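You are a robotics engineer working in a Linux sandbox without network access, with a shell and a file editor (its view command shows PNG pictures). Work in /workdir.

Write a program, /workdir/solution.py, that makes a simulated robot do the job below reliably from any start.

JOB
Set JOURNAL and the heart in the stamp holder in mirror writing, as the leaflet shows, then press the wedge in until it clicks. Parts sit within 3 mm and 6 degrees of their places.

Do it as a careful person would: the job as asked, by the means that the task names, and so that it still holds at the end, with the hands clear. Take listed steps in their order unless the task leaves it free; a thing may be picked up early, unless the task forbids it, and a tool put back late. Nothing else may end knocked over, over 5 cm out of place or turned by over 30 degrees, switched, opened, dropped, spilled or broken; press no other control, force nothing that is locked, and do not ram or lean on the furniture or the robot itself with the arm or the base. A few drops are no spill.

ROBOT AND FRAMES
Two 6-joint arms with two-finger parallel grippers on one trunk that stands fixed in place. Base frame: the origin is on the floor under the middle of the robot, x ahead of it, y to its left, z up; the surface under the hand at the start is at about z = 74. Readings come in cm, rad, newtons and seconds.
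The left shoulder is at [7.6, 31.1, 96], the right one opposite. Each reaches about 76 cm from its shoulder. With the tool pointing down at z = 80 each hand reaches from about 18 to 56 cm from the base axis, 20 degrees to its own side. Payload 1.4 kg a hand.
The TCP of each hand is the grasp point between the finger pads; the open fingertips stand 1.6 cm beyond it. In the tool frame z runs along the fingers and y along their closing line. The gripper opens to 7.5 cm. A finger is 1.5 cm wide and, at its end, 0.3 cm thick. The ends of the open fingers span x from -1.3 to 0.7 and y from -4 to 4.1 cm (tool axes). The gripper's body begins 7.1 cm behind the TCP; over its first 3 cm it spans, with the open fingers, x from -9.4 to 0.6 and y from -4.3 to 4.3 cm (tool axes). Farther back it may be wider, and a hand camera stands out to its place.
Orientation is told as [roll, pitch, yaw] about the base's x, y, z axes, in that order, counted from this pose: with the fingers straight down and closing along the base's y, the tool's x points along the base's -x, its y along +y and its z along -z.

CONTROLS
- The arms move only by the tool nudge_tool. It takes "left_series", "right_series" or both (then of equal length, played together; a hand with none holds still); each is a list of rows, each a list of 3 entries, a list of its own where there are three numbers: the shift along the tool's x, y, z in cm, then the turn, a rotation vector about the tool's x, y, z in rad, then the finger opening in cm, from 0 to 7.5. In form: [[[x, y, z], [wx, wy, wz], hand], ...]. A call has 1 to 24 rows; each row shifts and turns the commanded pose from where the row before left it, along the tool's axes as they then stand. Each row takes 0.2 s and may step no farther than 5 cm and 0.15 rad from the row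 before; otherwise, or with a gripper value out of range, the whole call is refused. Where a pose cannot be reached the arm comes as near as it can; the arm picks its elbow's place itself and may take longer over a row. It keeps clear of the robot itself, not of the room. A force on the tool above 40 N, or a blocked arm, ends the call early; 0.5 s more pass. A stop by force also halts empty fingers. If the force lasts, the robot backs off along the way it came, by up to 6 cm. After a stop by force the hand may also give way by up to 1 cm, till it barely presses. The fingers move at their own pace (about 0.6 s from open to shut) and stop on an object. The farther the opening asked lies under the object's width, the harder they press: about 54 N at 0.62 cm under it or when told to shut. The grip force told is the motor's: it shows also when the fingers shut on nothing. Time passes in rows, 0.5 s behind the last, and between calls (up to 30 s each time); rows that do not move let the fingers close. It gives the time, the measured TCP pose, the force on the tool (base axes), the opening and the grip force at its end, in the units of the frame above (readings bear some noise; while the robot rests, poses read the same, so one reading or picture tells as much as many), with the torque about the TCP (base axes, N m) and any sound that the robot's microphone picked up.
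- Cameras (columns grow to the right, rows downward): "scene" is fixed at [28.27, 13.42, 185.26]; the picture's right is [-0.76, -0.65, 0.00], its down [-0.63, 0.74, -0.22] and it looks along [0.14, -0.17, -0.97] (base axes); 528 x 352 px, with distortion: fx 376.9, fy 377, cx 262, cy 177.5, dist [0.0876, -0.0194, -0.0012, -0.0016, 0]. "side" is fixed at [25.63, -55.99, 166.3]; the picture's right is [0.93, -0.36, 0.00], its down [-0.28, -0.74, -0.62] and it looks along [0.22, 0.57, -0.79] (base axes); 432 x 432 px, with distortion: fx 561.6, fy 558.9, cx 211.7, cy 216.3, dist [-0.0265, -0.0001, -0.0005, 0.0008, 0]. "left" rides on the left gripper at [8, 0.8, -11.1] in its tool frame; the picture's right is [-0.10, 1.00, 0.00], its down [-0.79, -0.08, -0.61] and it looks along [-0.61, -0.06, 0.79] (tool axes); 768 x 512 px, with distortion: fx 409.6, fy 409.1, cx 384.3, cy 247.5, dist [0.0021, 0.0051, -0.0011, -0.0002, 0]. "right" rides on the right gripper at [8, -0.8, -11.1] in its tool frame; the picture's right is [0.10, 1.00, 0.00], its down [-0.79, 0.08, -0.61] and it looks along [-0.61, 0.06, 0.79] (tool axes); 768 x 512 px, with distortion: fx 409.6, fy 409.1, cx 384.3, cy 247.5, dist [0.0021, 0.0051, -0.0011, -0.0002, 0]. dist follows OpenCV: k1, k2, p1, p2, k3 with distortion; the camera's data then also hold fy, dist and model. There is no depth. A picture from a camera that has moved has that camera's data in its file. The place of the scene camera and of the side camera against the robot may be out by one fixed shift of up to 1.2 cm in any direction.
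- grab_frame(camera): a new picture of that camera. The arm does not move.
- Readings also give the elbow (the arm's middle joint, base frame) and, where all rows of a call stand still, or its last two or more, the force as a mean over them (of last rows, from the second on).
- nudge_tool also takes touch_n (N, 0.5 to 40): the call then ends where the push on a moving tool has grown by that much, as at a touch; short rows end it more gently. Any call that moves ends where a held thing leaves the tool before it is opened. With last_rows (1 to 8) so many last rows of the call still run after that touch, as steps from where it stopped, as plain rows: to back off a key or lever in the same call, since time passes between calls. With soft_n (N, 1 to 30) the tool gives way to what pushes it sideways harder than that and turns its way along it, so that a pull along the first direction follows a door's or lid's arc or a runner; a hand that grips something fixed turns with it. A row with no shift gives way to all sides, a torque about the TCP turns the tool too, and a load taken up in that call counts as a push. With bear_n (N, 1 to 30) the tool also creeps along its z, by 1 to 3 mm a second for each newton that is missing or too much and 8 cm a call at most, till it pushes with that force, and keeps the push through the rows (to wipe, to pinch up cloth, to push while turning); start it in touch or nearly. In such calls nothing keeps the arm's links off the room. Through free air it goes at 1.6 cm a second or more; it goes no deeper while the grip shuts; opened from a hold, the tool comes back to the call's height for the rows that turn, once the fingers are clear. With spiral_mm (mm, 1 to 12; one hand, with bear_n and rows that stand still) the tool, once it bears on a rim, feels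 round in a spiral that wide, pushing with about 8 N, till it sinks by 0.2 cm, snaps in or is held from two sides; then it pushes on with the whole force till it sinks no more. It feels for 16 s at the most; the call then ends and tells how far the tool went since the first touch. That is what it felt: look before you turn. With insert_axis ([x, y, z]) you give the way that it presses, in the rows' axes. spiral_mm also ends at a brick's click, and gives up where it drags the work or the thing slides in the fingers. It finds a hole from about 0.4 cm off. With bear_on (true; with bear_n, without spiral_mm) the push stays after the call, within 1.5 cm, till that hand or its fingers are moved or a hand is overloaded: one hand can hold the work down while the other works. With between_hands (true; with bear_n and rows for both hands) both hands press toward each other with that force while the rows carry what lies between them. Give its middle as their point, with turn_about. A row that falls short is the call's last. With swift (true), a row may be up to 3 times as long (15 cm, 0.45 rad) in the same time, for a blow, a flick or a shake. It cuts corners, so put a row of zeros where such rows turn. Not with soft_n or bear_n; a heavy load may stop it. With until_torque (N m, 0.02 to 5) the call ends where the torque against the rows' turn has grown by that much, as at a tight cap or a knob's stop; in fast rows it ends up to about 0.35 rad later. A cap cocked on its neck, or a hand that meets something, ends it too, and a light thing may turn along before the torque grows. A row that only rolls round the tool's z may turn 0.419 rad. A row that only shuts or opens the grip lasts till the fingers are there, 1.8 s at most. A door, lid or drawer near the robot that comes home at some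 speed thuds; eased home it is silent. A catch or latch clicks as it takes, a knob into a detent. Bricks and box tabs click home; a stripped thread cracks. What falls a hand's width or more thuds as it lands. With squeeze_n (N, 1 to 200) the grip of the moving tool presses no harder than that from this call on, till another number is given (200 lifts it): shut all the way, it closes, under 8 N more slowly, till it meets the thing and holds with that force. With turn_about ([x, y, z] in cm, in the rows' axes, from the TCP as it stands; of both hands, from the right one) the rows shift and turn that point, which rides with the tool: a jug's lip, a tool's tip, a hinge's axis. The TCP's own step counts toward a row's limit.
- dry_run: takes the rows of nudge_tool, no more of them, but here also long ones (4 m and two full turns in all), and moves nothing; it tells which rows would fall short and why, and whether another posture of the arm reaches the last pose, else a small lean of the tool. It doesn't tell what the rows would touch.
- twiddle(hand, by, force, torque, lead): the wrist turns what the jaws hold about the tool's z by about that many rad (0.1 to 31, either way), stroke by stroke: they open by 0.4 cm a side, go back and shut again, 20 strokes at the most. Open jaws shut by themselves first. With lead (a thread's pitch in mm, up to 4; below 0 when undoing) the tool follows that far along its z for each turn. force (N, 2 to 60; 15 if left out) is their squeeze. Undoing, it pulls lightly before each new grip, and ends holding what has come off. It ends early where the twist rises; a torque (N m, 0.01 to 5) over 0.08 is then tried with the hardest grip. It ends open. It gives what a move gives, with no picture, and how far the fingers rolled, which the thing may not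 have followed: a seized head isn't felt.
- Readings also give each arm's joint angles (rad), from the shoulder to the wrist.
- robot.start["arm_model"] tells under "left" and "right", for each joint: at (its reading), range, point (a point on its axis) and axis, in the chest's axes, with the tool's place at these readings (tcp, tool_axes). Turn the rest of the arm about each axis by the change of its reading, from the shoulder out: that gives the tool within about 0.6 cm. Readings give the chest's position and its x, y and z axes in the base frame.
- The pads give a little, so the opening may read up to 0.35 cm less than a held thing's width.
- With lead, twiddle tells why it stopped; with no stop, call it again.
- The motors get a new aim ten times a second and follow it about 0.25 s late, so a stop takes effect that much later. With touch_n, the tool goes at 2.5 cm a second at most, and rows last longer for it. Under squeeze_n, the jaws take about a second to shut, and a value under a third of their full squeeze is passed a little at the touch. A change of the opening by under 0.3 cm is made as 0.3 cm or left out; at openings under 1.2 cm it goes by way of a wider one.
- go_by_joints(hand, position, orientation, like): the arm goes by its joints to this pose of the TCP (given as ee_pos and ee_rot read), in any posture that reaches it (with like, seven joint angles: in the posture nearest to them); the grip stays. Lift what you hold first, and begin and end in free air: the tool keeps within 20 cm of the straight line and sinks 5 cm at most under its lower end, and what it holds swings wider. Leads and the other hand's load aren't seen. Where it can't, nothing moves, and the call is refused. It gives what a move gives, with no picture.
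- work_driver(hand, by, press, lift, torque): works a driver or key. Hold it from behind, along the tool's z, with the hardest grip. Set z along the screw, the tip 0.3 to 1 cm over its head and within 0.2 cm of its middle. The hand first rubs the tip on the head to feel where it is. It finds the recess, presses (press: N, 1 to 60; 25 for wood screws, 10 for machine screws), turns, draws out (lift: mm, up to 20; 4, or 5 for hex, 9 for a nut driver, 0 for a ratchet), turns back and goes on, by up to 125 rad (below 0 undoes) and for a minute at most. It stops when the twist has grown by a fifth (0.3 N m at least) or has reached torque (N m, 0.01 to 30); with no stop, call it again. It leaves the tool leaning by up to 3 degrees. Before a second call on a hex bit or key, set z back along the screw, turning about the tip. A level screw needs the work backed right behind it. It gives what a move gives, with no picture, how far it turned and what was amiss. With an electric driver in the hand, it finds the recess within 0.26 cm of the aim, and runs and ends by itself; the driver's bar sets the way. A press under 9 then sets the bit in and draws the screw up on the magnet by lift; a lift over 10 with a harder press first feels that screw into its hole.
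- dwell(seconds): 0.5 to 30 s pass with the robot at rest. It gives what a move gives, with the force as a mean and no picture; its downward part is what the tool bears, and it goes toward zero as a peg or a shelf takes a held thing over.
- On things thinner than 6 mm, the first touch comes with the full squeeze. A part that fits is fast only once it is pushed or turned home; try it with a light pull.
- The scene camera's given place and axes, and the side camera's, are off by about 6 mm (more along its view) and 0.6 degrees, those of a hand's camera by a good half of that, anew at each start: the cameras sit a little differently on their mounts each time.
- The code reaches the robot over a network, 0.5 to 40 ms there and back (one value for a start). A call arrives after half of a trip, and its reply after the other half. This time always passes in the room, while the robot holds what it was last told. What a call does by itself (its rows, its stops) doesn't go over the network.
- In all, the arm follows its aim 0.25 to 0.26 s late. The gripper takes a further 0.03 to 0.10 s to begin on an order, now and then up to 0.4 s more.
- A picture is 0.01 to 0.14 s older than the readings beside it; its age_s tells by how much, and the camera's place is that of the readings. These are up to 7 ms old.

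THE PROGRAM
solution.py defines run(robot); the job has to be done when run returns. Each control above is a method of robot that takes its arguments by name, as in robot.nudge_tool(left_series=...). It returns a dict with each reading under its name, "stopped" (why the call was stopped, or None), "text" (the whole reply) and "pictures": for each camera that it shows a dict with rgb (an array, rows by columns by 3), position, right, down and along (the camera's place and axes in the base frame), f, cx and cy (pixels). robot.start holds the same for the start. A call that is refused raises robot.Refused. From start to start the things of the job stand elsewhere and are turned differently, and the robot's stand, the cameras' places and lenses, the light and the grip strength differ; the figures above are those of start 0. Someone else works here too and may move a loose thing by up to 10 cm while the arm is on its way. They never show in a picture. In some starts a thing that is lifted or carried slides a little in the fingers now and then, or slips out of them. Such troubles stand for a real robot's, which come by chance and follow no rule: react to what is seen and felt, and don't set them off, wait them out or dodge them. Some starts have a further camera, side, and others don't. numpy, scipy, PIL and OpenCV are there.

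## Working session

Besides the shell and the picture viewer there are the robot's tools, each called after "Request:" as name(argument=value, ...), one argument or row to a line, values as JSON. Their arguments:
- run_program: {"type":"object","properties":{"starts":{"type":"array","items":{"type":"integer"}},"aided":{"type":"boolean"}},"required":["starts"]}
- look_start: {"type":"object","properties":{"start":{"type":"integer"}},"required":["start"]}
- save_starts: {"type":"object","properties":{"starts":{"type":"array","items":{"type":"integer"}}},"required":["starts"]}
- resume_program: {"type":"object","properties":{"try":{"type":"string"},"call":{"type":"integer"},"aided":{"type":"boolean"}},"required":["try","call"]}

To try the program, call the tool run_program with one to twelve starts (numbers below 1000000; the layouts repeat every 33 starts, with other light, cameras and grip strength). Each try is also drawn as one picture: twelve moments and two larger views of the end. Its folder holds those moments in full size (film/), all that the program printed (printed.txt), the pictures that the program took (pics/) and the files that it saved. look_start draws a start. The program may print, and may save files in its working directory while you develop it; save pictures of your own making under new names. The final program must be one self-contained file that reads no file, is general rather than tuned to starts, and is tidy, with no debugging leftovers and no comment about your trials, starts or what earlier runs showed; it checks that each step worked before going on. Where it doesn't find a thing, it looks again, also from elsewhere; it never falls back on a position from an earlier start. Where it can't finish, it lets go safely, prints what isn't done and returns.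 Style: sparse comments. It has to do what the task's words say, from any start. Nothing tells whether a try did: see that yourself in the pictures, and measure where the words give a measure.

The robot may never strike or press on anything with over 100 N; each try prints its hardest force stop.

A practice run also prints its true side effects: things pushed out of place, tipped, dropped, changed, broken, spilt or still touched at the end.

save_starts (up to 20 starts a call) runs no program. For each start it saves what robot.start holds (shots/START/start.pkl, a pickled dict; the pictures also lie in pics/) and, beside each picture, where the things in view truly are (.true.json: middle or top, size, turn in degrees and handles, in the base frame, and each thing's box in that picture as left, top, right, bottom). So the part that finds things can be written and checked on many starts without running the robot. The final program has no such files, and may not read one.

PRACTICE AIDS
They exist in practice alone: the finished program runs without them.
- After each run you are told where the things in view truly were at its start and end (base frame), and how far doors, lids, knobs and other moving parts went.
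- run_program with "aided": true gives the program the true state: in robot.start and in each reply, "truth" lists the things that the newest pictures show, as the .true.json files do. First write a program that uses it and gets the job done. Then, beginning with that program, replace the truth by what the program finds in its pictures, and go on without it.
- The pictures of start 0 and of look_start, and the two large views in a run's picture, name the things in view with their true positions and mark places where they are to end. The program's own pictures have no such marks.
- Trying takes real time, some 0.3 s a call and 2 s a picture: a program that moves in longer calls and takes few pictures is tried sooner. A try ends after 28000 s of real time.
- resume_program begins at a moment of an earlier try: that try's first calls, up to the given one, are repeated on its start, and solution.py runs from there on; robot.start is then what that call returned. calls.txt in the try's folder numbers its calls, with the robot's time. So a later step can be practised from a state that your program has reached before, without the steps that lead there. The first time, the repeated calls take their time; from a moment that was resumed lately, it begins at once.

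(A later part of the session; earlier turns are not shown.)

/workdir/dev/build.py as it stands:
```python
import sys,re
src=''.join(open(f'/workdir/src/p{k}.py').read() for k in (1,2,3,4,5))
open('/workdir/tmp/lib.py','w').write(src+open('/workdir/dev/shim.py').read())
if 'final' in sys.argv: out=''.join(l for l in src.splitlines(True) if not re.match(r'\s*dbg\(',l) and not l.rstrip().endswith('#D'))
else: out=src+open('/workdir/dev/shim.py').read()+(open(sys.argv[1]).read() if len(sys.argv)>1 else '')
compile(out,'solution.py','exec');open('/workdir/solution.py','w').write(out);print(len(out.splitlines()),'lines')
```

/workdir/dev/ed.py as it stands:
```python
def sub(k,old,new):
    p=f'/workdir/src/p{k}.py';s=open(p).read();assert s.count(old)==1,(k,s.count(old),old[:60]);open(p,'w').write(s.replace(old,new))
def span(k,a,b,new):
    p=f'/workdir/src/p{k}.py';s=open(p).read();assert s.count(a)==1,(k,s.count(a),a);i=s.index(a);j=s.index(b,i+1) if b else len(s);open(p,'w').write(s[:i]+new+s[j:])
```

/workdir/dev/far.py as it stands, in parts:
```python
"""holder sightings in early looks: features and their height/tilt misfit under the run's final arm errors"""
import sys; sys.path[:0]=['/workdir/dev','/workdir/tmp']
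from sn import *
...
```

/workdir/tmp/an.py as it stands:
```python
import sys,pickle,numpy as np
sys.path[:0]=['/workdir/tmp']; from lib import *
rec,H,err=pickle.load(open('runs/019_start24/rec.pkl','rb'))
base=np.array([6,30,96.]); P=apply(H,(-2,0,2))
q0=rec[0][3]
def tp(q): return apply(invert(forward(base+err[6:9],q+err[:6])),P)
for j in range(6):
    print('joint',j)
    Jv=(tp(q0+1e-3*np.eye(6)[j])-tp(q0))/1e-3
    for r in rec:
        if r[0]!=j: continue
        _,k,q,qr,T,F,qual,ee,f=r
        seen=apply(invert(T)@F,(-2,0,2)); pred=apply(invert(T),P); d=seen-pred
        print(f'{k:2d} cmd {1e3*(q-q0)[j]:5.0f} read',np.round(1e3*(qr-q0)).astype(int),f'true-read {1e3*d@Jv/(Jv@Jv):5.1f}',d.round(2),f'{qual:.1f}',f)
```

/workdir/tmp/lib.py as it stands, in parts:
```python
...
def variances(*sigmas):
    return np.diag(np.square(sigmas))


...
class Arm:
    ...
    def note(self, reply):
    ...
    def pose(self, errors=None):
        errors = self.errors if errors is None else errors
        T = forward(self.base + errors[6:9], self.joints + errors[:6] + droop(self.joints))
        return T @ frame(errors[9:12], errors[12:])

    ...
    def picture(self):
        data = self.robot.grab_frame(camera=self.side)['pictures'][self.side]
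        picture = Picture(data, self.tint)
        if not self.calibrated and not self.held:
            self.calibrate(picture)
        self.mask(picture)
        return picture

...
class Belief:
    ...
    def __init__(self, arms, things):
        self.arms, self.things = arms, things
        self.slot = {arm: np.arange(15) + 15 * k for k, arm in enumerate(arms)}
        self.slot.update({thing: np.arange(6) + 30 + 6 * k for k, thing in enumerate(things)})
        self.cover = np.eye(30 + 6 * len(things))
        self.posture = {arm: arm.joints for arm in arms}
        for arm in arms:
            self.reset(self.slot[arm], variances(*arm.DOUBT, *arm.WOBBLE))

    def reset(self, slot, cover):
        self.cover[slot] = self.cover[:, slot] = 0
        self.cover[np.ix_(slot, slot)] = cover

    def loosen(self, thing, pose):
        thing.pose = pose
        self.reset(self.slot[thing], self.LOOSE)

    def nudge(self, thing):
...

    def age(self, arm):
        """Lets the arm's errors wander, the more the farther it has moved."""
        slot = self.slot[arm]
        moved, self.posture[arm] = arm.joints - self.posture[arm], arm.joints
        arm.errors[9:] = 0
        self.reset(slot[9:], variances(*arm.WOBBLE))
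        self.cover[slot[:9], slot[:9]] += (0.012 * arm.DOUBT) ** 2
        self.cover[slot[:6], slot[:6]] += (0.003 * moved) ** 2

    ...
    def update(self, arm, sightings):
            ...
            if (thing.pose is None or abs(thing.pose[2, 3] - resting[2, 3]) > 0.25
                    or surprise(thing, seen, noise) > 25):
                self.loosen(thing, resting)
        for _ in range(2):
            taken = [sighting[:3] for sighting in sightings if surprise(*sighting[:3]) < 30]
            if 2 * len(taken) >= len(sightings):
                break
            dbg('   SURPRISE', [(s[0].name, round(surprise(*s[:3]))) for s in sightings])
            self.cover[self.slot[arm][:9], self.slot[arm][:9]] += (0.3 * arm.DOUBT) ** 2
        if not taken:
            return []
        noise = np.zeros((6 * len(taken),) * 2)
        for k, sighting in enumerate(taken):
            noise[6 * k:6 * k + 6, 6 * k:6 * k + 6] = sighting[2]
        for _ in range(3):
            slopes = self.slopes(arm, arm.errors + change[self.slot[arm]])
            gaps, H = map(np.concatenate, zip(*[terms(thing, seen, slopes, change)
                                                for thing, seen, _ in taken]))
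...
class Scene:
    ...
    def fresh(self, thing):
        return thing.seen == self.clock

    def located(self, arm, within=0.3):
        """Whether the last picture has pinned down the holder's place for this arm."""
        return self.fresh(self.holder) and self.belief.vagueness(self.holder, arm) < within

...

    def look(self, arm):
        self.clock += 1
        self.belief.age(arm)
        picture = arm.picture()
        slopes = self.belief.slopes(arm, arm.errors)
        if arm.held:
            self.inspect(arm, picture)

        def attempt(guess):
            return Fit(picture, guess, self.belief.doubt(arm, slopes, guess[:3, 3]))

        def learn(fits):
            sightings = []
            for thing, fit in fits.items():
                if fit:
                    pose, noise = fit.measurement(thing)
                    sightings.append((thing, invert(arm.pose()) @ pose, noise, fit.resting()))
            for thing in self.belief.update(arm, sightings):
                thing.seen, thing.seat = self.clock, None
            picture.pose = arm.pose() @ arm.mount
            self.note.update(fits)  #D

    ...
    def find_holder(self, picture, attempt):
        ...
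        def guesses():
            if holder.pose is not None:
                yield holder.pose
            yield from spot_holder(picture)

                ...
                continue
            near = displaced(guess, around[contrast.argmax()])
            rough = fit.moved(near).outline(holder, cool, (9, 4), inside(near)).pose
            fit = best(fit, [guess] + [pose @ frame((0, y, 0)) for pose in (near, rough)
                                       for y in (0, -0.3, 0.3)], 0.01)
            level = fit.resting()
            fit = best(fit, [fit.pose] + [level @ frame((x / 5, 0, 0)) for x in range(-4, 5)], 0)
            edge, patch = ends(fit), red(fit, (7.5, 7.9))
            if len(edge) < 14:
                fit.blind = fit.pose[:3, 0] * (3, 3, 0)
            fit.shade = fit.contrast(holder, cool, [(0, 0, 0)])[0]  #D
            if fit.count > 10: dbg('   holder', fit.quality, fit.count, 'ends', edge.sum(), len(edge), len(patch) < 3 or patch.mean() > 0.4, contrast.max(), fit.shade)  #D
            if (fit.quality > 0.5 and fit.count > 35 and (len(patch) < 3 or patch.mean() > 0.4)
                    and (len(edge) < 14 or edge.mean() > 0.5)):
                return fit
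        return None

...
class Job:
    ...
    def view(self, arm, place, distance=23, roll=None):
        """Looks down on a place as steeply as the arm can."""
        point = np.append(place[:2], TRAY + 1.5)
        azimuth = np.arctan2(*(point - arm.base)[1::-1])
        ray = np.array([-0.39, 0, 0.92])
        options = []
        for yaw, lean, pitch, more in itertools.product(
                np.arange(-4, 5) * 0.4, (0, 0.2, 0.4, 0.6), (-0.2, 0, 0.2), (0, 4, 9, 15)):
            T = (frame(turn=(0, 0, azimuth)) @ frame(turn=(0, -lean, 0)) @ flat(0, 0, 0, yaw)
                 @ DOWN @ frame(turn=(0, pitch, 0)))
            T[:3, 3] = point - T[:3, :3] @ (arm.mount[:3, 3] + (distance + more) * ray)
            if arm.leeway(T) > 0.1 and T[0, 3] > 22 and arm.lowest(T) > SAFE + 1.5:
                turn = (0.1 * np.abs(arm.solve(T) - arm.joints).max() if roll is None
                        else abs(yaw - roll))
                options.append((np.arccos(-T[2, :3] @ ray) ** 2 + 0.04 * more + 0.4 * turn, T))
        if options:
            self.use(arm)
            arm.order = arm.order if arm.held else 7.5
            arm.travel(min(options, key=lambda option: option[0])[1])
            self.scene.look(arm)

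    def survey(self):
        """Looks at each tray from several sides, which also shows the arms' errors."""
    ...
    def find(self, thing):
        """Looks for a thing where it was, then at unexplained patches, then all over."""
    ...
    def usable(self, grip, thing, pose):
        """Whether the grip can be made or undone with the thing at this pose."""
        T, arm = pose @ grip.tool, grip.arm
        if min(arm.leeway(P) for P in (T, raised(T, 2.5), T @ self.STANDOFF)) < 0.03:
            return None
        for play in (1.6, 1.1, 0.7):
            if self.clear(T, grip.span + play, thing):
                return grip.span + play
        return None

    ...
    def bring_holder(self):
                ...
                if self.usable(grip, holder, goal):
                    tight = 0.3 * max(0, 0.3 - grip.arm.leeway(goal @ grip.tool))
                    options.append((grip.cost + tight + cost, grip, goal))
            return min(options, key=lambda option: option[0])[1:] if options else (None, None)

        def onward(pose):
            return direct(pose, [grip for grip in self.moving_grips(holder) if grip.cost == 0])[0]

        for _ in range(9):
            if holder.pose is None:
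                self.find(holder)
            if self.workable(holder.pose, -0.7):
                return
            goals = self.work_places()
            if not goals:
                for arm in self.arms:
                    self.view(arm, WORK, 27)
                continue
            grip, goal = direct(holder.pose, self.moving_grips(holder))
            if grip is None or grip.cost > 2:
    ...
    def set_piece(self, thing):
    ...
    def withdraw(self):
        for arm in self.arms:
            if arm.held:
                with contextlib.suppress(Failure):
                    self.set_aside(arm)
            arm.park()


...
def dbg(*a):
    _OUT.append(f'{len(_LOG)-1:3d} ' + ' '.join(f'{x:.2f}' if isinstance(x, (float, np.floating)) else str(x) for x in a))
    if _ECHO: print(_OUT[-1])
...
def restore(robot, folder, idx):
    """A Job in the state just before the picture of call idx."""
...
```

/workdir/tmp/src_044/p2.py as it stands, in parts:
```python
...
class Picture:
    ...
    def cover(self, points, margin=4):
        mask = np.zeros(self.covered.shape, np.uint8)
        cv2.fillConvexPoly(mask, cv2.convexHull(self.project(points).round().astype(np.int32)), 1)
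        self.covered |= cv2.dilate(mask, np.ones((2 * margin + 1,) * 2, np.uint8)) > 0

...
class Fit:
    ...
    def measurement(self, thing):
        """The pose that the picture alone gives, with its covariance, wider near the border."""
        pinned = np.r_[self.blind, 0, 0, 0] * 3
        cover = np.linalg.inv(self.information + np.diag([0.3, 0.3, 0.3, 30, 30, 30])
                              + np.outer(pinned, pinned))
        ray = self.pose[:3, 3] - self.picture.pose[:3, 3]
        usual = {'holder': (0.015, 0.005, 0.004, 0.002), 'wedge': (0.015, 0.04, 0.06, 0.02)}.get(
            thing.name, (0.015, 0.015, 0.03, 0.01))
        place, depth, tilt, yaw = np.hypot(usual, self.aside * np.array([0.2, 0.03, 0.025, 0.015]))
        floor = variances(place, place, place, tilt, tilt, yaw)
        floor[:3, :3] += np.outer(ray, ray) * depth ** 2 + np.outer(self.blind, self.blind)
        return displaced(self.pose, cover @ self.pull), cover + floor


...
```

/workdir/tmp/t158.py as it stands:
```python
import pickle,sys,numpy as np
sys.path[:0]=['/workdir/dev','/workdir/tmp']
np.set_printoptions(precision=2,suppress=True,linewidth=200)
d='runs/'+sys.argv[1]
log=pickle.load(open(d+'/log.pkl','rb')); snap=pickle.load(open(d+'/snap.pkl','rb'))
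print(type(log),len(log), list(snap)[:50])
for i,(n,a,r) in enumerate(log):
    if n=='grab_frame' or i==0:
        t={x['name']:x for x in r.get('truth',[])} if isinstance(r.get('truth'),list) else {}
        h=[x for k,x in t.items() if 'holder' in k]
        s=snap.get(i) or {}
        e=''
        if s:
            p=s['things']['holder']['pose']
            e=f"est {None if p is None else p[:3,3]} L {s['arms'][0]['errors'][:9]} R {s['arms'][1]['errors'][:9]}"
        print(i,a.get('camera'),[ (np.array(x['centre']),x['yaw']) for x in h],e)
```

```bash
cd /workdir && cat > tmp/e2.py <<'E'
import sys; sys.path[:0]=['/workdir/dev']
from ed import *
sub(3,'''    def age(self, arm):''','''    def distrust(self, arm):
        """Allows for the arm's errors being worse known than they seemed."""
        slot = self.slot[arm][:9]
        self.cover[slot, slot] += (0.3 * arm.DOUBT) ** 2

    def age(self, arm):''')
sub(3,"            self.cover[self.slot[arm][:9], self.slot[arm][:9]] += (0.3 * arm.DOUBT) ** 2\n","            self.distrust(arm)\n")
sub(4,"    def look(self, arm):\n","    def look(self, arm, expected=None):\n")
sub(4,'''        learn(fits)
''','''        learn(fits)
        if expected and not self.fresh(expected):
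            self.belief.distrust(arm)
''')
sub(4,'''            if len(edge) < 14:
                fit.blind = fit.pose[:3, 0] * (3, 3, 0)
''','''            if len(edge) < 14:
                fit.blind = fit.pose[:3, 0] * (3, 3, 0)
                credible = np.linalg.norm(fit.pose[:3, 3] - picture.pose[:3, 3]) < 30
            else:
                credible = edge.mean() > 0.5
''')
sub(4,'''            if (fit.quality > 0.5 and fit.count > 35 and (len(patch) < 3 or patch.mean() > 0.4)
                    and (len(edge) < 14 or edge.mean() > 0.5)):
''','''            if (credible and fit.quality > 0.5 and fit.count > 35
                    and (len(patch) < 3 or patch.mean() > 0.4)):
''')
sub(2,'''        place, depth, tilt, yaw = np.hypot(''','''        if thing.name == 'holder':
            usual = np.multiply(usual, 1 + max(0, np.linalg.norm(ray) - 30) / 4)
        place, depth, tilt, yaw = np.hypot(''')
sub(5,'''self.STANDOFF)
        scene.look(arm)
        if not scene.fresh(thing):''','''self.STANDOFF)
        scene.look(arm, thing)
        if not scene.fresh(thing):''')
sub(5,'''            scene.look(arm)
            dbg('INSERT\'''','''            scene.look(arm, holder)
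            dbg('INSERT\'''')
sub(5,'''            scene.look(arm)
            if not scene.located(arm):''','''            scene.look(arm, holder)
            if not scene.located(arm):''')
span(2,"        usual = {'holder'","        place, depth, tilt",'''        if thing.name == 'holder':
            far = 1 + max(0, np.linalg.norm(ray) - 30) / 4
            usual = far * np.array([0.015, 0.005, 0.004, 0.002])
        else:
            usual = (0.015, 0.04, 0.06, 0.02) if thing.name == 'wedge' else (0.015, 0.015, 0.03, 0.01)
''')
E
python tmp/e2.py && grep -n -A16 'def measurement' src/p2.py; cat > tmp/x3.py <<'E'

def _run(robot):
    job, arm = restore(robot, '/workdir/runs/046_start171', 33)
    for a in job.arms:
        a.note(robot.start)
    job.scene.look(arm)
    job.bring_holder()
    for name in 'JOU':
        job.set_piece(job.things[name])
    job.withdraw()
E
sed -n 30,36p runs/046_start171/calls.txt
```

```text
398:    def measurement(self, thing):
399-        """The pose that the picture alone gives, with its covariance, wider near the border."""
400-        pinned = np.r_[self.blind, 0, 0, 0] * 3
401-        cover = np.linalg.inv(self.information + np.diag([0.3, 0.3, 0.3, 30, 30, 30])
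402-                              + np.outer(pinned, pinned))
403-        ray = self.pose[:3, 3] - self.picture.pose[:3, 3]
404-        if thing.name == 'holder':
405-            far = 1 + max(0, np.linalg.norm(ray) - 30) / 4
406-            usual = far * np.array([0.015, 0.005, 0.004, 0.002])
407-        else:
408-            usual = (0.015, 0.04, 0.06, 0.02) if thing.name == 'wedge' else (0.015, 0.015, 0.03, 0.01)
409-        place, depth, tilt, yaw = np.hypot(usual, self.aside * np.array([0.2, 0.03, 0.025, 0.015]))
410-        floor = variances(place, place, place, tilt, tilt, yaw)
411-        floor[:3, :3] += np.outer(ray, ray) * depth ** 2 + np.outer(self.blind, self.blind)
412-        return displaced(self.pose, cover @ self.pull), cover + floor
413-
414-
30 58.5 s nudge_tool
31 60.0 s nudge_tool
32 61.6 s nudge_tool
33 61.6 s grab_frame
34 66.5 s nudge_tool
35 71.8 s nudge_tool
36 72.5 s nudge_tool
```

```bash
cd /workdir && cat > tmp/e3.py <<'E'
import sys; sys.path[:0]=['/workdir/dev']
from ed import *
span(2,"        if thing.name == 'holder':\n            far","        place, depth, tilt",'''        usual = np.array([0.015, 0.015, 0.03, 0.01])
        if thing.name == 'wedge':
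            usual = np.array([0.015, 0.04, 0.06, 0.02])
        elif thing.name == 'holder':
            usual = np.array([0.015, 0.005, 0.004, 0.002]) * max(1, (np.linalg.norm(ray) - 26) / 4)
''')
E
python tmp/e3.py && python dev/build.py tmp/x3.py
```

```text
1812 lines
```

Request:
resume_program(
  try="046_start171",
  call=32,
  aided=true,
)

```text
start 171: the program ran to its end; ended at 309 s after 134 calls; force stops 0; side effects: none; picture: runs/047_start171/film.png
truly, at the start (base frame, cm): stamp holder middle [62.4, -7.7, 75.0], turned 57.0 degrees; letter j block middle [49.2, 7.1, 75.6], turned -101.0 degrees; letter o block middle [43.3, 8.3, 75.6], turned -101.0 degrees; letter u block middle [57.2, -26.5, 75.6], turned -83.0 degrees; letter r block middle [63.1, -25.7, 75.6], turned -83.0 degrees; letter n block middle [44.4, 13.7, 75.6], turned -101.0 degrees; letter a block middle [51.4, 17.9, 75.6], turned -101.0 degrees; letter l block middle [45.5, 19.1, 75.6], turned -101.0 degrees; heart block middle [57.9, -32.0, 75.6], turned -83.0 degrees; locking wedge middle [58.6, -37.4, 75.5], turned -83.0 degrees; grey type tray middle [47.3, 13.1, 74.4], turned -101.0 degrees; letter e block middle [50.3, 12.5, 75.6], turned -101.0 degrees
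truly, at the end (base frame, cm): stamp holder middle [31.6, 1.1, 75.0], turned -90.0 degrees; letter j block middle [31.6, -5.3, 76.2], turned -90.0 degrees; letter o block middle [31.6, -3.8, 76.2], turned -90.0 degrees; letter u block middle [31.6, -2.0, 76.2], turned -91.0 degrees; letter r block middle [63.1, -25.7, 75.6], turned -83.0 degrees; letter n block middle [44.4, 13.7, 75.6], turned -101.0 degrees; letter a block middle [51.4, 17.9, 75.6], turned -101.0 degrees; letter l block middle [45.5, 19.1, 75.6], turned -101.0 degrees; heart block middle [57.9, -32.0, 75.6], turned -83.0 degrees; locking wedge middle [58.6, -37.4, 75.5], turned -83.0 degrees; white type tray middle [60.9, -31.6, 74.4], turned -83.0 degrees; letter t block middle [64.6, -36.6, 75.6], turned -83.0 degrees; letter s block middle [63.9, -31.2, 75.6], turned -83.0 degrees
calls 132 real 200
```

```bash
cd /workdir && grep -v -e like runs/047_start171/dbg.txt | cut -c1-150 | head -70; python tmp/t158.py 047_start171 | cut -c1-220 | sed -n '2,30p'
```

```text
  1    holder 0.60 289 ends 26 26 True 75.59 75.48
  1  look right ho0.6  w [-0.  0. -0.]
  1 PICK holder left [34.94 -2.1  74.  ] 0.79 tilt 0.00 span 3.64 at [-0.1   0.    2.45]
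  5    holder 0.44 348 ends 29 51 False 47.43 29.93
  5    holder 0.62 312 ends 12 29 True 50.97 51.19
  5  look left   w [0. 0. 0.]
  5 find holder [34.94 -2.1 ]
  9    holder 0.73 300 ends 18 23 True 75.66 76.60
  9    SURPRISE [('holder', 32)]
  9  look right ho0.7  w [ 0. -0. -0.]
  9 PICK holder left [35.36 -2.98 74.  ] 0.78 tilt 0.00 span 3.64 at [-0.1   0.    2.45]
 13    holder 0.70 349 ends 17 51 True 48.86 68.04
 13    holder 0.70 349 ends 17 51 True 52.74 67.89
 13  look left   w [0. 0. 0.]
 13 find holder [35.36 -2.99]
 17    holder 0.79 300 ends 16 22 True 76.05 74.89
 17  look right ho0.8 O0.9  w [-0.02 -0.01 -0.02]
 17 PICK holder left [35.52 -3.27 74.  ] 0.78 tilt 0.00 span 3.64 at [-0.1   0.    2.45]
 21    holder 0.62 339 ends 14 51 True 48.97 68.68
 21    holder 0.66 349 ends 14 51 True 65.14 70.92
 21  look left   w [0. 0. 0.]
 21 find holder [35.53 -3.28]
 25    holder 0.79 297 ends 17 25 True 72.89 73.16
 25    SURPRISE [('holder', 41)]
 25  look right ho0.8 O0.7  w [-0.01  0.01 -0.  ]
 25 PICK holder left [35.66 -3.44 74.  ] 0.79 tilt 0.00 span 3.64 at [-0.1   0.    2.45]
 29    holder 0.59 338 ends 21 51 True 47.84 66.31
 29    holder 0.61 338 ends 12 51 True 66.17 71.91
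 29  look left   w [0. 0. 0.]
 29 find holder [35.66 -3.45]
 33    holder 0.79 286 ends 14 27 True 72.30 67.66
 33    SURPRISE [('holder', 41)]
 33  look right ho0.8  w [-0.  0.  0.]
 33 PICK holder left [36.44 -3.89 74.  ] 0.79 tilt 0.00 span 3.64 at [-0.1   0.    2.45]
 37    holder 0.51 349 ends 41 51 True 49.85 70.50
 37  look left ho0.5 J0.8  w [ 0.01 -0.   -0.  ]
 37 PICK holder left [38.22 -4.66 74.  ] 0.74 tilt 0.00 span 3.64 at [-0.1   0.    2.45]
 39    holder 0.64 266 ends 12 23 True 75.02 75.39
 39  look left ho0.6 J0.7  w [-0.02  0.05 -0.04]
 42  at grip [ 0.03 -0.17 -0.1 ]
 43  shut 3.54 [ 0.01 -0.29 -0.08]
 44   hand holder 0.50 254 [ 0.08 -0.01 -0.26 -0.    0.01 -0.  ]
 44  look left   w [0. 0. 0.]
 44 PUT holder [30.5  2.  74. ] -1.57
 47   hand holder 0.65 254 [ 0.  0.  0. -0. -0. -0.]
 47  look left   w [0. 0. 0.]
 49   down [-0.2   0.28  0.73]
 53    holder 0.82 254 ends 19 23 True 72.21 75.61
 53    SURPRISE [('holder', 79)]
 53  look left ho0.8  w [ 0.   -0.    0.01]
 53 PICK J left [47.32  7.12 74.41] -1.74 tilt 0.00 span 1.80 at [-0.6   0.    3.19]
 55    holder 0.78 244 ends 27 28 True 63.01 56.19
 55  look left ho0.8 O0.8 N0.9 E0.9 J0.9  w [0.02 0.   0.02]
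 55 PICK J left [48.9   5.44 74.4 ] -1.77 tilt 0.00 span 1.80 at [-0.6   0.    3.19]
 57    holder 0.65 288 ends 5 28 True 67.30 61.28
 57    holder 0.66 288 ends 5 28 True 44.38 61.28
 57  look left O0.9 N0.8 J0.9  w [-0.02  0.03  0.  ]
 59  at grip [0.05 0.03 0.05]
 60  shut 1.68 [0.05 0.02 0.15]
 61   hand J 0.35 23 [-0.01  0.   -0.   -0.   -0.01  0.  ]
 61    holder 0.57 128 ends 1 1 True 52.36 43.59
 61  look left ho0.6 O0.9 N1.0 E0.8  w [ 0.01 -0.02 -0.01]
 63   hand J 0.61 23 [-0.01  0.   -0.   -0.   -0.01  0.  ]
 63    holder 0.69 203 ends 44 45 True 63.12 59.84
 63  look left ho0.7 O0.9  w [ 0.   -0.01  0.01]
 63 INSERT J [-3.03 -0.14  4.68] 0.06
 66   lower 2.85 [-0.19 -0.09 -0.14] [-0.4, -0.8, 0.1]
 67   hand J 0.48 23 [-0.  0.  0. -0. -0.  0.]
 67    holder 0.84 140 ends 0 0 True 61.70 62.26
 67  look left ho0.8  w [0.   0.03 0.  ]
0 None [(array([40.1, -4.2, 75. ]), 41.0)] 
1 right [(array([40.1, -4.2, 75. ]), 41.0)] est [34.79 -2.03 74.  ] L [-0.01  0.02  0.02  0.1  -0.03  0.01  2.69 -0.24  0.93] R [ 0.07  0.01  0.    0.01 -0.04 -0.02 -2.79  0.24  0.22]
5 left [(array([40.1, -4.2, 75. ]), 41.0)] est [34.94 -2.1  74.  ] L [-0.01  0.02  0.02  0.1  -0.03  0.01  2.71 -0.25  0.93] R [ 0.07  0.01  0.    0.01 -0.04 -0.02 -2.81  0.25  0.33]
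9 right [(array([40.1, -4.2, 75. ]), 41.0)] est [34.94 -2.1  74.  ] L [-0.01  0.02  0.02  0.1  -0.03  0.01  2.71 -0.25  0.93] R [ 0.07  0.01  0.    0.01 -0.04 -0.02 -2.81  0.25  0.33]
13 left [(array([40.1, -4.2, 75. ]), 41.0)] est [35.36 -2.98 74.  ] L [-0.01  0.02  0.02  0.1  -0.03  0.01  2.73 -0.25  0.94] R [ 0.07  0.01  0.01  0.03 -0.07 -0.02 -2.83  0.25  0.41]
17 right [(array([40.1, -4.2, 75. ]), 41.0)] est [35.36 -2.98 74.  ] L [-0.01  0.02  0.02  0.1  -0.03  0.01  2.73 -0.25  0.94] R [ 0.07  0.01  0.01  0.03 -0.07 -0.02 -2.83  0.25  0.41]
21 left [(array([40.1, -4.2, 75. ]), 41.0)] est [35.52 -3.27 74.  ] L [-0.01  0.02  0.02  0.1  -0.03  0.02  2.73 -0.25  0.93] R [ 0.07  0.01  0.01  0.03 -0.09 -0.01 -2.83  0.25  0.41]
25 right [(array([40.1, -4.2, 75. ]), 41.0)] est [35.52 -3.27 74.  ] L [-0.01  0.02  0.02  0.1  -0.03  0.02  2.73 -0.25  0.93] R [ 0.07  0.01  0.01  0.03 -0.09 -0.01 -2.83  0.25  0.41]
29 left [(array([40.1, -4.2, 75. ]), 41.0)] est [35.66 -3.44 74.  ] L [-0.01  0.02  0.02  0.1  -0.03  0.02  2.73 -0.25  0.93] R [ 0.08  0.01  0.    0.03 -0.12 -0.01 -3.17  0.29  0.44]
33 right [(array([40.1, -4.2, 75. ]), 41.0)] est [35.66 -3.44 74.  ] L [-0.01  0.02  0.02  0.1  -0.03  0.02  2.73 -0.25  0.93] R [ 0.08  0.01  0.    0.03 -0.12 -0.01 -3.17  0.29  0.44]
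37 left [(array([40.1, -4.2, 75. ]), 41.0)] est [36.44 -3.89 74.  ] L [-0.01  0.02  0.02  0.1  -0.03  0.02  2.73 -0.25  0.93] R [ 0.08  0.01  0.    0.02 -0.17  0.   -3.25  0.3   0.37]
39 left [(array([40.1, -4.2, 75. ]), 41.0)] est [38.22 -4.66 74.  ] L [-0.05  0.03 -0.01  0.06 -0.01 -0.01  1.19 -0.68  1.21] R [ 0.06  0.01  0.    0.02 -0.16  0.03 -1.98  0.46  0.41]
44 left [(array([39.9, -4. , 75.2]), 41.0)] est [38.37 -4.65 73.99] L [-0.04  0.03 -0.04  0.09 -0.   -0.    0.82 -0.82  0.8 ] R [ 0.06  0.01  0.    0.02 -0.16  0.03 -1.92  0.59  0.42]
47 left [(array([31.4,  2.7, 76.4]), -91.0)] est [38.37 -4.65 73.99] L [-0.04  0.03 -0.04  0.09 -0.   -0.    0.82 -0.82  0.8 ] R [ 0.06  0.01  0.    0.02 -0.16  0.03 -1.92  0.59  0.42]
53 left [(array([31.5,  2.7, 75. ]), -91.0)] est [30.29  2.31 74.  ] L [-0.04  0.03 -0.04  0.09 -0.   -0.    0.82 -0.82  0.8 ] R [ 0.06  0.01  0.    0.02 -0.16  0.03 -1.92  0.59  0.42]
55 left [(array([31.5,  2.7, 75. ]), -91.0)] est [30.61  1.32 74.01] L [-0.03  0.02 -0.04  0.05 -0.02  0.    0.74 -0.79 -0.11] R [ 0.06  0.01  0.    0.02 -0.16  0.03 -1.92  0.6   0.42]
57 left [(array([31.5,  2.7, 75. ]), -91.0)] est [31.29  0.9  74.01] L [-0.02  0.05 -0.07  0.03 -0.02  0.04  0.26 -0.81  0.5 ] R [ 0.05  0.01 -0.    0.02 -0.16  0.04 -1.77  0.68  0.43]
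61 left [(array([31.5,  2.7, 75. ]), -91.0)] est [31.24  0.98 74.01] L [-0.02  0.05 -0.05  0.02 -0.02  0.04  0.26 -0.88  0.75] R [ 0.05  0.01 -0.    0.02 -0.16  0.04 -1.83  0.74  0.44]
63 left [(array([31.5,  2.7, 75. ]), -91.0)] est [31.27  0.98 74.01] L [-0.02  0.05 -0.04  0.01 -0.02  0.05  0.24 -0.91  1.07] R [ 0.05  0.01 -0.    0.02 -0.16  0.04 -1.85  0.77  0.44]
67 left [(array([31.5,  2.7, 75. ]), -91.0)] est [31.4   0.91 74.01] L [-0.02  0.04 -0.04  0.   -0.02  0.05  0.25 -0.93  0.95] R [ 0.05  0.01 -0.    0.02 -0.16  0.05 -1.87  0.79  0.44]
78 left [(array([31.4,  2.2, 75. ]), -91.0)] est [31.24  1.05 74.01] L [-0.02  0.03 -0.02 -0.   -0.02  0.06  0.24 -1.01  0.98] R [ 0.05  0.01 -0.    0.02 -0.16  0.05 -1.94  0.87  0.44]
81 right [(array([31.4,  2.2, 75. ]), -91.0)] est [31.13  1.02 74.01] L [-0.02  0.03 -0.02 -0.   -0.02  0.06  0.25 -1.01  0.94] R [ 0.05  0.01 -0.    0.02 -0.16  0.05 -1.94  0.87  0.44]
84 left [(array([31.4,  2.2, 75. ]), -91.0)] est [29.53  2.91 74.01] L [-0.02  0.03 -0.02 -0.   -0.02  0.06  0.29 -0.98  0.95] R [ 0.05  0.   -0.01  0.01 -0.11  0.03 -1.92  0.82  0.98]
88 left [(array([31.4,  2.2, 75. ]), -91.0)] est [31.18  0.68 74.01] L [-0.02  0.03 -0.02 -0.01 -0.02  0.06  0.25 -1.01  0.93] R [ 0.05  0.   -0.01  0.01 -0.11  0.04 -1.92  0.84  0.98]
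90 left [(array([31.4,  2.2, 75. ]), -91.0)] est [31.22  0.65 74.01] L [-0.02  0.03 -0.02 -0.01 -0.02  0.06  0.25 -1.01  0.88] R [ 0.05  0.   -0.01  0.01 -0.11  0.04 -1.92  0.84  0.98]
94 left [(array([31.4,  2.2, 75. ]), -91.0)] est [31.28  0.66 74.01] L [-0.02  0.03 -0.02 -0.01 -0.02  0.06  0.25 -1.01  0.87] R [ 0.05  0.   -0.01  0.01 -0.11  0.04 -1.92  0.84  0.98]
104 left [(array([31.5,  1.8, 75. ]), -91.0)] est [31.23  0.68 74.01] L [-0.02  0.03 -0.01 -0.01 -0.02  0.06  0.25 -1.03  0.87] R [ 0.05  0.   -0.01  0.01 -0.11  0.04 -1.93  0.85  0.98]
107 right [(array([31.5,  1.8, 75. ]), -91.0)] est [31.22  0.64 74.01] L [-0.02  0.03 -0.01 -0.01 -0.02  0.06  0.25 -1.03  0.83] R [ 0.05  0.   -0.01  0.01 -0.11  0.04 -1.93  0.85  0.98]
109 right [(array([31.5,  1.8, 75. ]), -91.0)] est [29.27  2.91 74.01] L [-0.02  0.03 -0.01 -0.01 -0.02  0.06  0.25 -1.04  0.83] R [ 0.05  0.01 -0.01  0.01 -0.09  0.03 -1.9   0.86  0.93]
```

```bash
cd /workdir && cat > tmp/e4.py <<'E'
import sys; sys.path[:0]=['/workdir/dev']
from ed import *
sub(3,'''        self.cover = np.eye(30 + 6 * len(things))
        self.posture = {arm: arm.joints for arm in arms}
        for arm in arms:
            self.reset(self.slot[arm], variances(*arm.DOUBT, *arm.WOBBLE))
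''','''        self.posture = {arm: arm.joints for arm in arms}
        self.restart()

    def restart(self):
        """Forgets the arms' errors and keeps the things' poses as mere guesses."""
        self.cover, self.misses = np.eye(30 + 6 * len(self.things)), 0
        for arm in self.arms:
            arm.errors = np.zeros(15)
            self.reset(self.slot[arm], variances(*arm.DOUBT, *arm.WOBBLE))
        for thing in self.things:
            self.loosen(thing, thing.pose)
''')
sub(3,'''        self.cover[slot, slot] += (0.3 * arm.DOUBT) ** 2
''','''        self.cover[slot, slot] += (0.3 * arm.DOUBT) ** 2
        self.misses += 1
''')
sub(5,'''        for _ in range(9):
            if holder.pose is None:
                self.find(holder)
''','''        for _ in range(12):
            muddled = self.scene.belief.misses > 3
            if muddled:
                dbg('RESTART')
                self.scene.belief.restart()
                self.survey()
            if muddled or holder.pose is None:
                self.find(holder)
''')
E
python tmp/e4.py && python dev/build.py tmp/x3.py
```

```text
1825 lines
```

Request:
resume_program(
  try="046_start171",
  call=32,
  aided=true,
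)

```text
start 171: the program ran to its end; ended at 320 s after 136 calls; force stops 0; side effects: none; picture: runs/048_start171/film.png
truly, at the start (base frame, cm): stamp holder middle [62.4, -7.7, 75.0], turned 57.0 degrees; letter j block middle [49.2, 7.1, 75.6], turned -101.0 degrees; letter o block middle [43.3, 8.3, 75.6], turned -101.0 degrees; letter u block middle [57.2, -26.5, 75.6], turned -83.0 degrees; letter r block middle [63.1, -25.7, 75.6], turned -83.0 degrees; letter n block middle [44.4, 13.7, 75.6], turned -101.0 degrees; letter a block middle [51.4, 17.9, 75.6], turned -101.0 degrees; letter l block middle [45.5, 19.1, 75.6], turned -101.0 degrees; heart block middle [57.9, -32.0, 75.6], turned -83.0 degrees; locking wedge middle [58.6, -37.4, 75.5], turned -83.0 degrees; grey type tray middle [47.3, 13.1, 74.4], turned -101.0 degrees; letter e block middle [50.3, 12.5, 75.6], turned -101.0 degrees
truly, at the end (base frame, cm): stamp holder middle [30.9, 0.9, 75.0], turned -89.0 degrees; letter j block middle [31.0, -5.5, 76.2], turned -89.0 degrees; letter o block middle [31.0, -4.0, 76.2], turned -89.0 degrees; letter u block middle [31.0, -2.3, 76.2], turned -89.0 degrees; letter r block middle [63.1, -25.7, 75.6], turned -83.0 degrees; letter n block middle [44.4, 13.7, 75.6], turned -101.0 degrees; letter a block middle [51.4, 17.9, 75.6], turned -101.0 degrees; letter l block middle [45.5, 19.1, 75.6], turned -101.0 degrees; heart block middle [57.9, -32.0, 75.6], turned -83.0 degrees; locking wedge middle [58.6, -37.4, 75.5], turned -83.0 degrees; white type tray middle [60.9, -31.6, 74.4], turned -83.0 degrees; letter t block middle [64.6, -36.6, 75.6], turned -83.0 degrees
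calls 134 real 197
```

```bash
cd /workdir && grep -v -e like runs/048_start171/dbg.txt | cut -c1-130 | head -64; python tmp/t158.py 048_start171 | cut -c1-220 | awk 'NR%4==0'
```

```text
  1    holder 0.58 289 ends 26 26 True 75.61 75.51
  1  look right ho0.6  w [-0.  0. -0.]
  1 PICK holder left [34.94 -2.08 74.  ] 0.79 tilt 0.00 span 3.64 at [-0.1   0.    2.45]
  5    holder 0.30 348 ends 20 51 True 48.67 64.22
  5    holder 0.61 312 ends 9 29 True 49.62 50.71
  5  look left   w [0. 0. 0.]
  5 find holder [34.94 -2.08]
  9    holder 0.73 300 ends 16 23 True 75.39 76.95
  9    SURPRISE [('holder', 39)]
  9  look right ho0.7  w [ 0. -0. -0.]
  9 PICK holder left [35.37 -3.04 74.  ] 0.78 tilt 0.00 span 3.64 at [-0.1   0.    2.45]
 13    holder 0.67 349 ends 15 51 True 48.83 70.52
 13    holder 0.68 349 ends 15 51 True 64.34 70.67
 13  look left   w [0. 0. 0.]
 13 find holder [35.37 -3.04]
 17    holder 0.80 299 ends 15 21 True 75.88 74.82
 17  look right ho0.8 O0.8  w [ 0.   -0.   -0.01]
 17 PICK holder left [35.54 -3.45 74.  ] 0.78 tilt 0.00 span 3.64 at [-0.1   0.    2.45]
 21    holder 0.64 349 ends 18 51 True 51.77 69.37
 21    holder 0.67 349 ends 15 51 True 64.48 71.19
 21  look left   w [0. 0. 0.]
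 21 find holder [35.54 -3.45]
 25    holder 0.79 301 ends 16 23 True 74.89 72.88
 25    SURPRISE [('holder', 36)]
 25  look right ho0.8 O0.7  w [-0.    0.01 -0.  ]
 25 RESTART
 27 marks [(array([ 59., -39.]), 2), (array([ 65., -39.]), 5), (array([ 58., -34.]), 5), (array([ 64., -33.]), 4), (array([ 58., -
 29    holder 0.69 282 ends 5 28 False 43.49 62.00
 29    holder 0.78 319 ends 20 35 True 56.79 72.78
 29  look left ho0.8 O0.8 N0.9 A0.8 E0.9 J0.8  w [0. 0. 0.]
 31  look left O0.7 N0.7 E0.7 A0.9 J0.7  w [-0.04  0.05 -0.02]
 33    holder 0.86 246 ends 27 28 True 60.60 58.98
 33  look left ho0.9 O0.8 N0.8 E0.9 J0.7  w [-0.03 -0.01 -0.  ]
 36    wedge 2.54 [ 58.86 -37.36  74.52]
 36  look right he0.8 U0.9 T0.8 S0.8 we0.8  w [-0.  0. -0.]
 38    wedge 2.63 [ 57.76 -37.36  74.69]
 38  look right he0.9 R0.9 U0.9 T0.7 S0.8 we0.9  w [-0.06 -0.01 -0.02]
 41    wedge 2.83 [ 57.88 -38.3   74.42]
 41  look right he0.8 R0.9 U0.9 T0.7 S0.8 we0.9  w [-0.   -0.03  0.02]
 41 find holder [40.58 -4.2 ]
 43    holder 0.69 325 ends 43 45 True 40.53 72.65
 43  look right ho0.7  w [ 0.  0. -0.]
 43 PICK holder left [39.71 -4.48 73.99] 0.71 tilt 0.00 span 3.64 at [-0.1   0.    2.45]
 46    holder 0.76 262 ends 22 23 True 74.19 75.65
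 46  look left ho0.8 J0.9  w [-0.02  0.   -0.02]
 48  at grip [0.05 0.03 0.  ]
 49  shut 3.51 [0.   0.06 0.02]
 50   hand holder 0.57 255 [ 0.17  0.01 -0.05 -0.    0.01  0.  ]
 50  look left   w [0. 0. 0.]
 50 PUT holder [30.5  2.  74. ] -1.57
 53   hand holder 0.69 265 [-0.02  0.    0.42 -0.   -0.01 -0.  ]
 53  look left   w [0. 0. 0.]
 54   down [ 0.05 -0.1   0.08]
 58    holder 0.83 264 ends 22 23 True 76.20 76.39
 58  look left ho0.8  w [0. 0. 0.]
 58 PICK J left [48.92  6.67 74.4 ] -1.78 tilt 0.00 span 1.80 at [-0.6   0.    3.19]
 60    holder 0.76 287 ends 24 28 True 68.29 60.30
 60  look left ho0.8 O0.8 N0.8 J1.0  w [-0.   -0.01  0.  ]
 62  at grip [ 0.04 -0.12  0.11]
 63  shut 1.68 [ 0.02 -0.13  0.11]
 64   hand J 0.38 24 [ 0.06  0.01  0.03  0.    0.02 -0.  ]
 64    holder 0.89 114 ends 1 2 True 52.76 13.32
 64  look left ho0.9 O0.9 N1.0 E0.9  w [-0.03  0.    0.01]
 66   hand J 0.48 23 [ 0.04 -0.01  0.01  0.    0.02 -0.  ]
5 left [(array([40.1, -4.2, 75. ]), 41.0)] est [34.94 -2.08 74.  ] L [-0.01  0.02  0.02  0.1  -0.03  0.01  2.71 -0.25  0.93] R [ 0.07  0.01  0.    0.01 -0.04 -0.02 -2.81  0.25  0.31]
21 left [(array([40.1, -4.2, 75. ]), 41.0)] est [35.54 -3.45 74.  ] L [-0.01  0.02  0.02  0.1  -0.03  0.02  2.74 -0.25  0.94] R [ 0.07  0.01  0.01  0.03 -0.09 -0.01 -2.84  0.25  0.4 ]
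31 left [(array([40.1, -4.2, 75. ]), 41.0)] est [40.41 -4.4  74.  ] L [-0.    0.    0.    0.   -0.02  0.   -0.03  0.   -0.02] R [0. 0. 0. 0. 0. 0. 0. 0. 0.]
41 right [(array([40.1, -4.2, 75. ]), 41.0)] est [40.57 -4.2  73.99] L [ 0.    0.02 -0.   -0.02 -0.02  0.04 -0.05  0.    0.92] R [-0.    0.02  0.    0.   -0.04  0.04 -0.05  0.01  0.75]
53 left [(array([30.8,  2.2, 76.5]), -89.0)] est [39.64 -4.48 73.98] L [-0.01  0.02 -0.   -0.02 -0.02  0.06 -0.08  0.12  0.81] R [ 0.    0.03 -0.01  0.02 -0.04 -0.01 -0.01 -0.11  0.8 ]
66 left [(array([31.,  2., 75.]), -89.0)] est [31.28  1.02 74.01] L [-0.01  0.02 -0.01 -0.01 -0.02  0.06 -0.09  0.09  0.65] R [ 0.01  0.03 -0.01  0.02 -0.04 -0.01  0.02 -0.08  0.81]
84 left [(array([31. ,  1.7, 75. ]), -89.0)] est [30.67  1.58 74.01] L [-0.01  0.02 -0.01 -0.01 -0.02  0.06 -0.08  0.05  0.66] R [ 0.    0.03 -0.01  0.02 -0.04 -0.    0.   -0.04  0.84]
107 left [(array([30.9,  1.1, 75. ]), -89.0)] est [30.57  1.51 74.01] L [-0.01  0.02 -0.01 -0.01 -0.02  0.07 -0.09  0.06  0.67] R [ 0.01  0.03 -0.01  0.02 -0.04 -0.    0.   -0.05  0.89]
119 right [(array([30.9,  1.1, 75. ]), -89.0)] est [30.59  0.94 74.01] L [-0.01  0.02 -0.01 -0.01 -0.02  0.07 -0.08 -0.    0.68] R [ 0.    0.02 -0.02  0.03 -0.04 -0.    0.    0.01  0.34]
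```

```bash
cd /workdir && python dev/build.py && grep -n "RESTART\|SURPRISE" dev/an.py | head -3; sed -i "s/SURPRISE/SURPRISE|RESTART/" dev/an.py; cat dev/an.py
```

```text
1815 lines
12:        if w[1] in('find','STOP','blocked','SURPRISE','right'): ev.append(f'{w[0]}:{w[1]} {w[2] if w[1]=="find" else ""}')
"""near-misses in the dbg logs of a batch"""
import sys,glob,re,numpy as np
for d in sorted(glob.glob(f'/workdir/runs/{sys.argv[1]}_*'),key=lambda s:int(s.split('start')[1])):
    L=open(d+'/dbg.txt').read().split('\n'); ev=[]; name=''; picks=0; last=None; force=0
    for l in L:
        w=l.split()
        if len(w)<2: continue
        v=re.search(r'\[(.*?)\]',l); 
        if w[1]=='PICK': name=w[2]; picks+=1; ev+=[f'{w[0]}:repick {name}'] if last==('PICK',name) else []; last=('PICK',name)
        if w[1] in('PUT','INSERT'): ev+=[f'{w[0]}:reinsert {name}'] if last==(w[1],name) else []; last=(w[1],name)
        if w[1]=='lower' and float(w[2])>1.3 and float(v.group(1).split()[2])>.27: ev.append(f'{w[0]}:low{w[2]} {name}')
        if w[1] in('find','STOP','blocked','SURPRISE|RESTART','right'): ev.append(f'{w[0]}:{w[1]} {w[2] if w[1]=="find" else ""}')
        if w[1]=='press': force=w[2]; ev+=[f'{w[0]}:press'] if w[2]=='8' else []
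        if w[1]=='holder' and 'False' in l and float(w[2])>.6: ev.append(f'{w[0]}:notred')
        if w[1]=='hover' and ' ho' not in prev: ev.append(f'{w[0]}:blindhover')
        if w[1]=='down' and abs(float(v.group(1).split()[2]))>.3: ev.append(f'{w[0]}:down{v.group(1).split()[2]}')
        prev=l
    print(d[14:],picks,'picks',force,'N',' '.join(dict.fromkeys(ev)))
```

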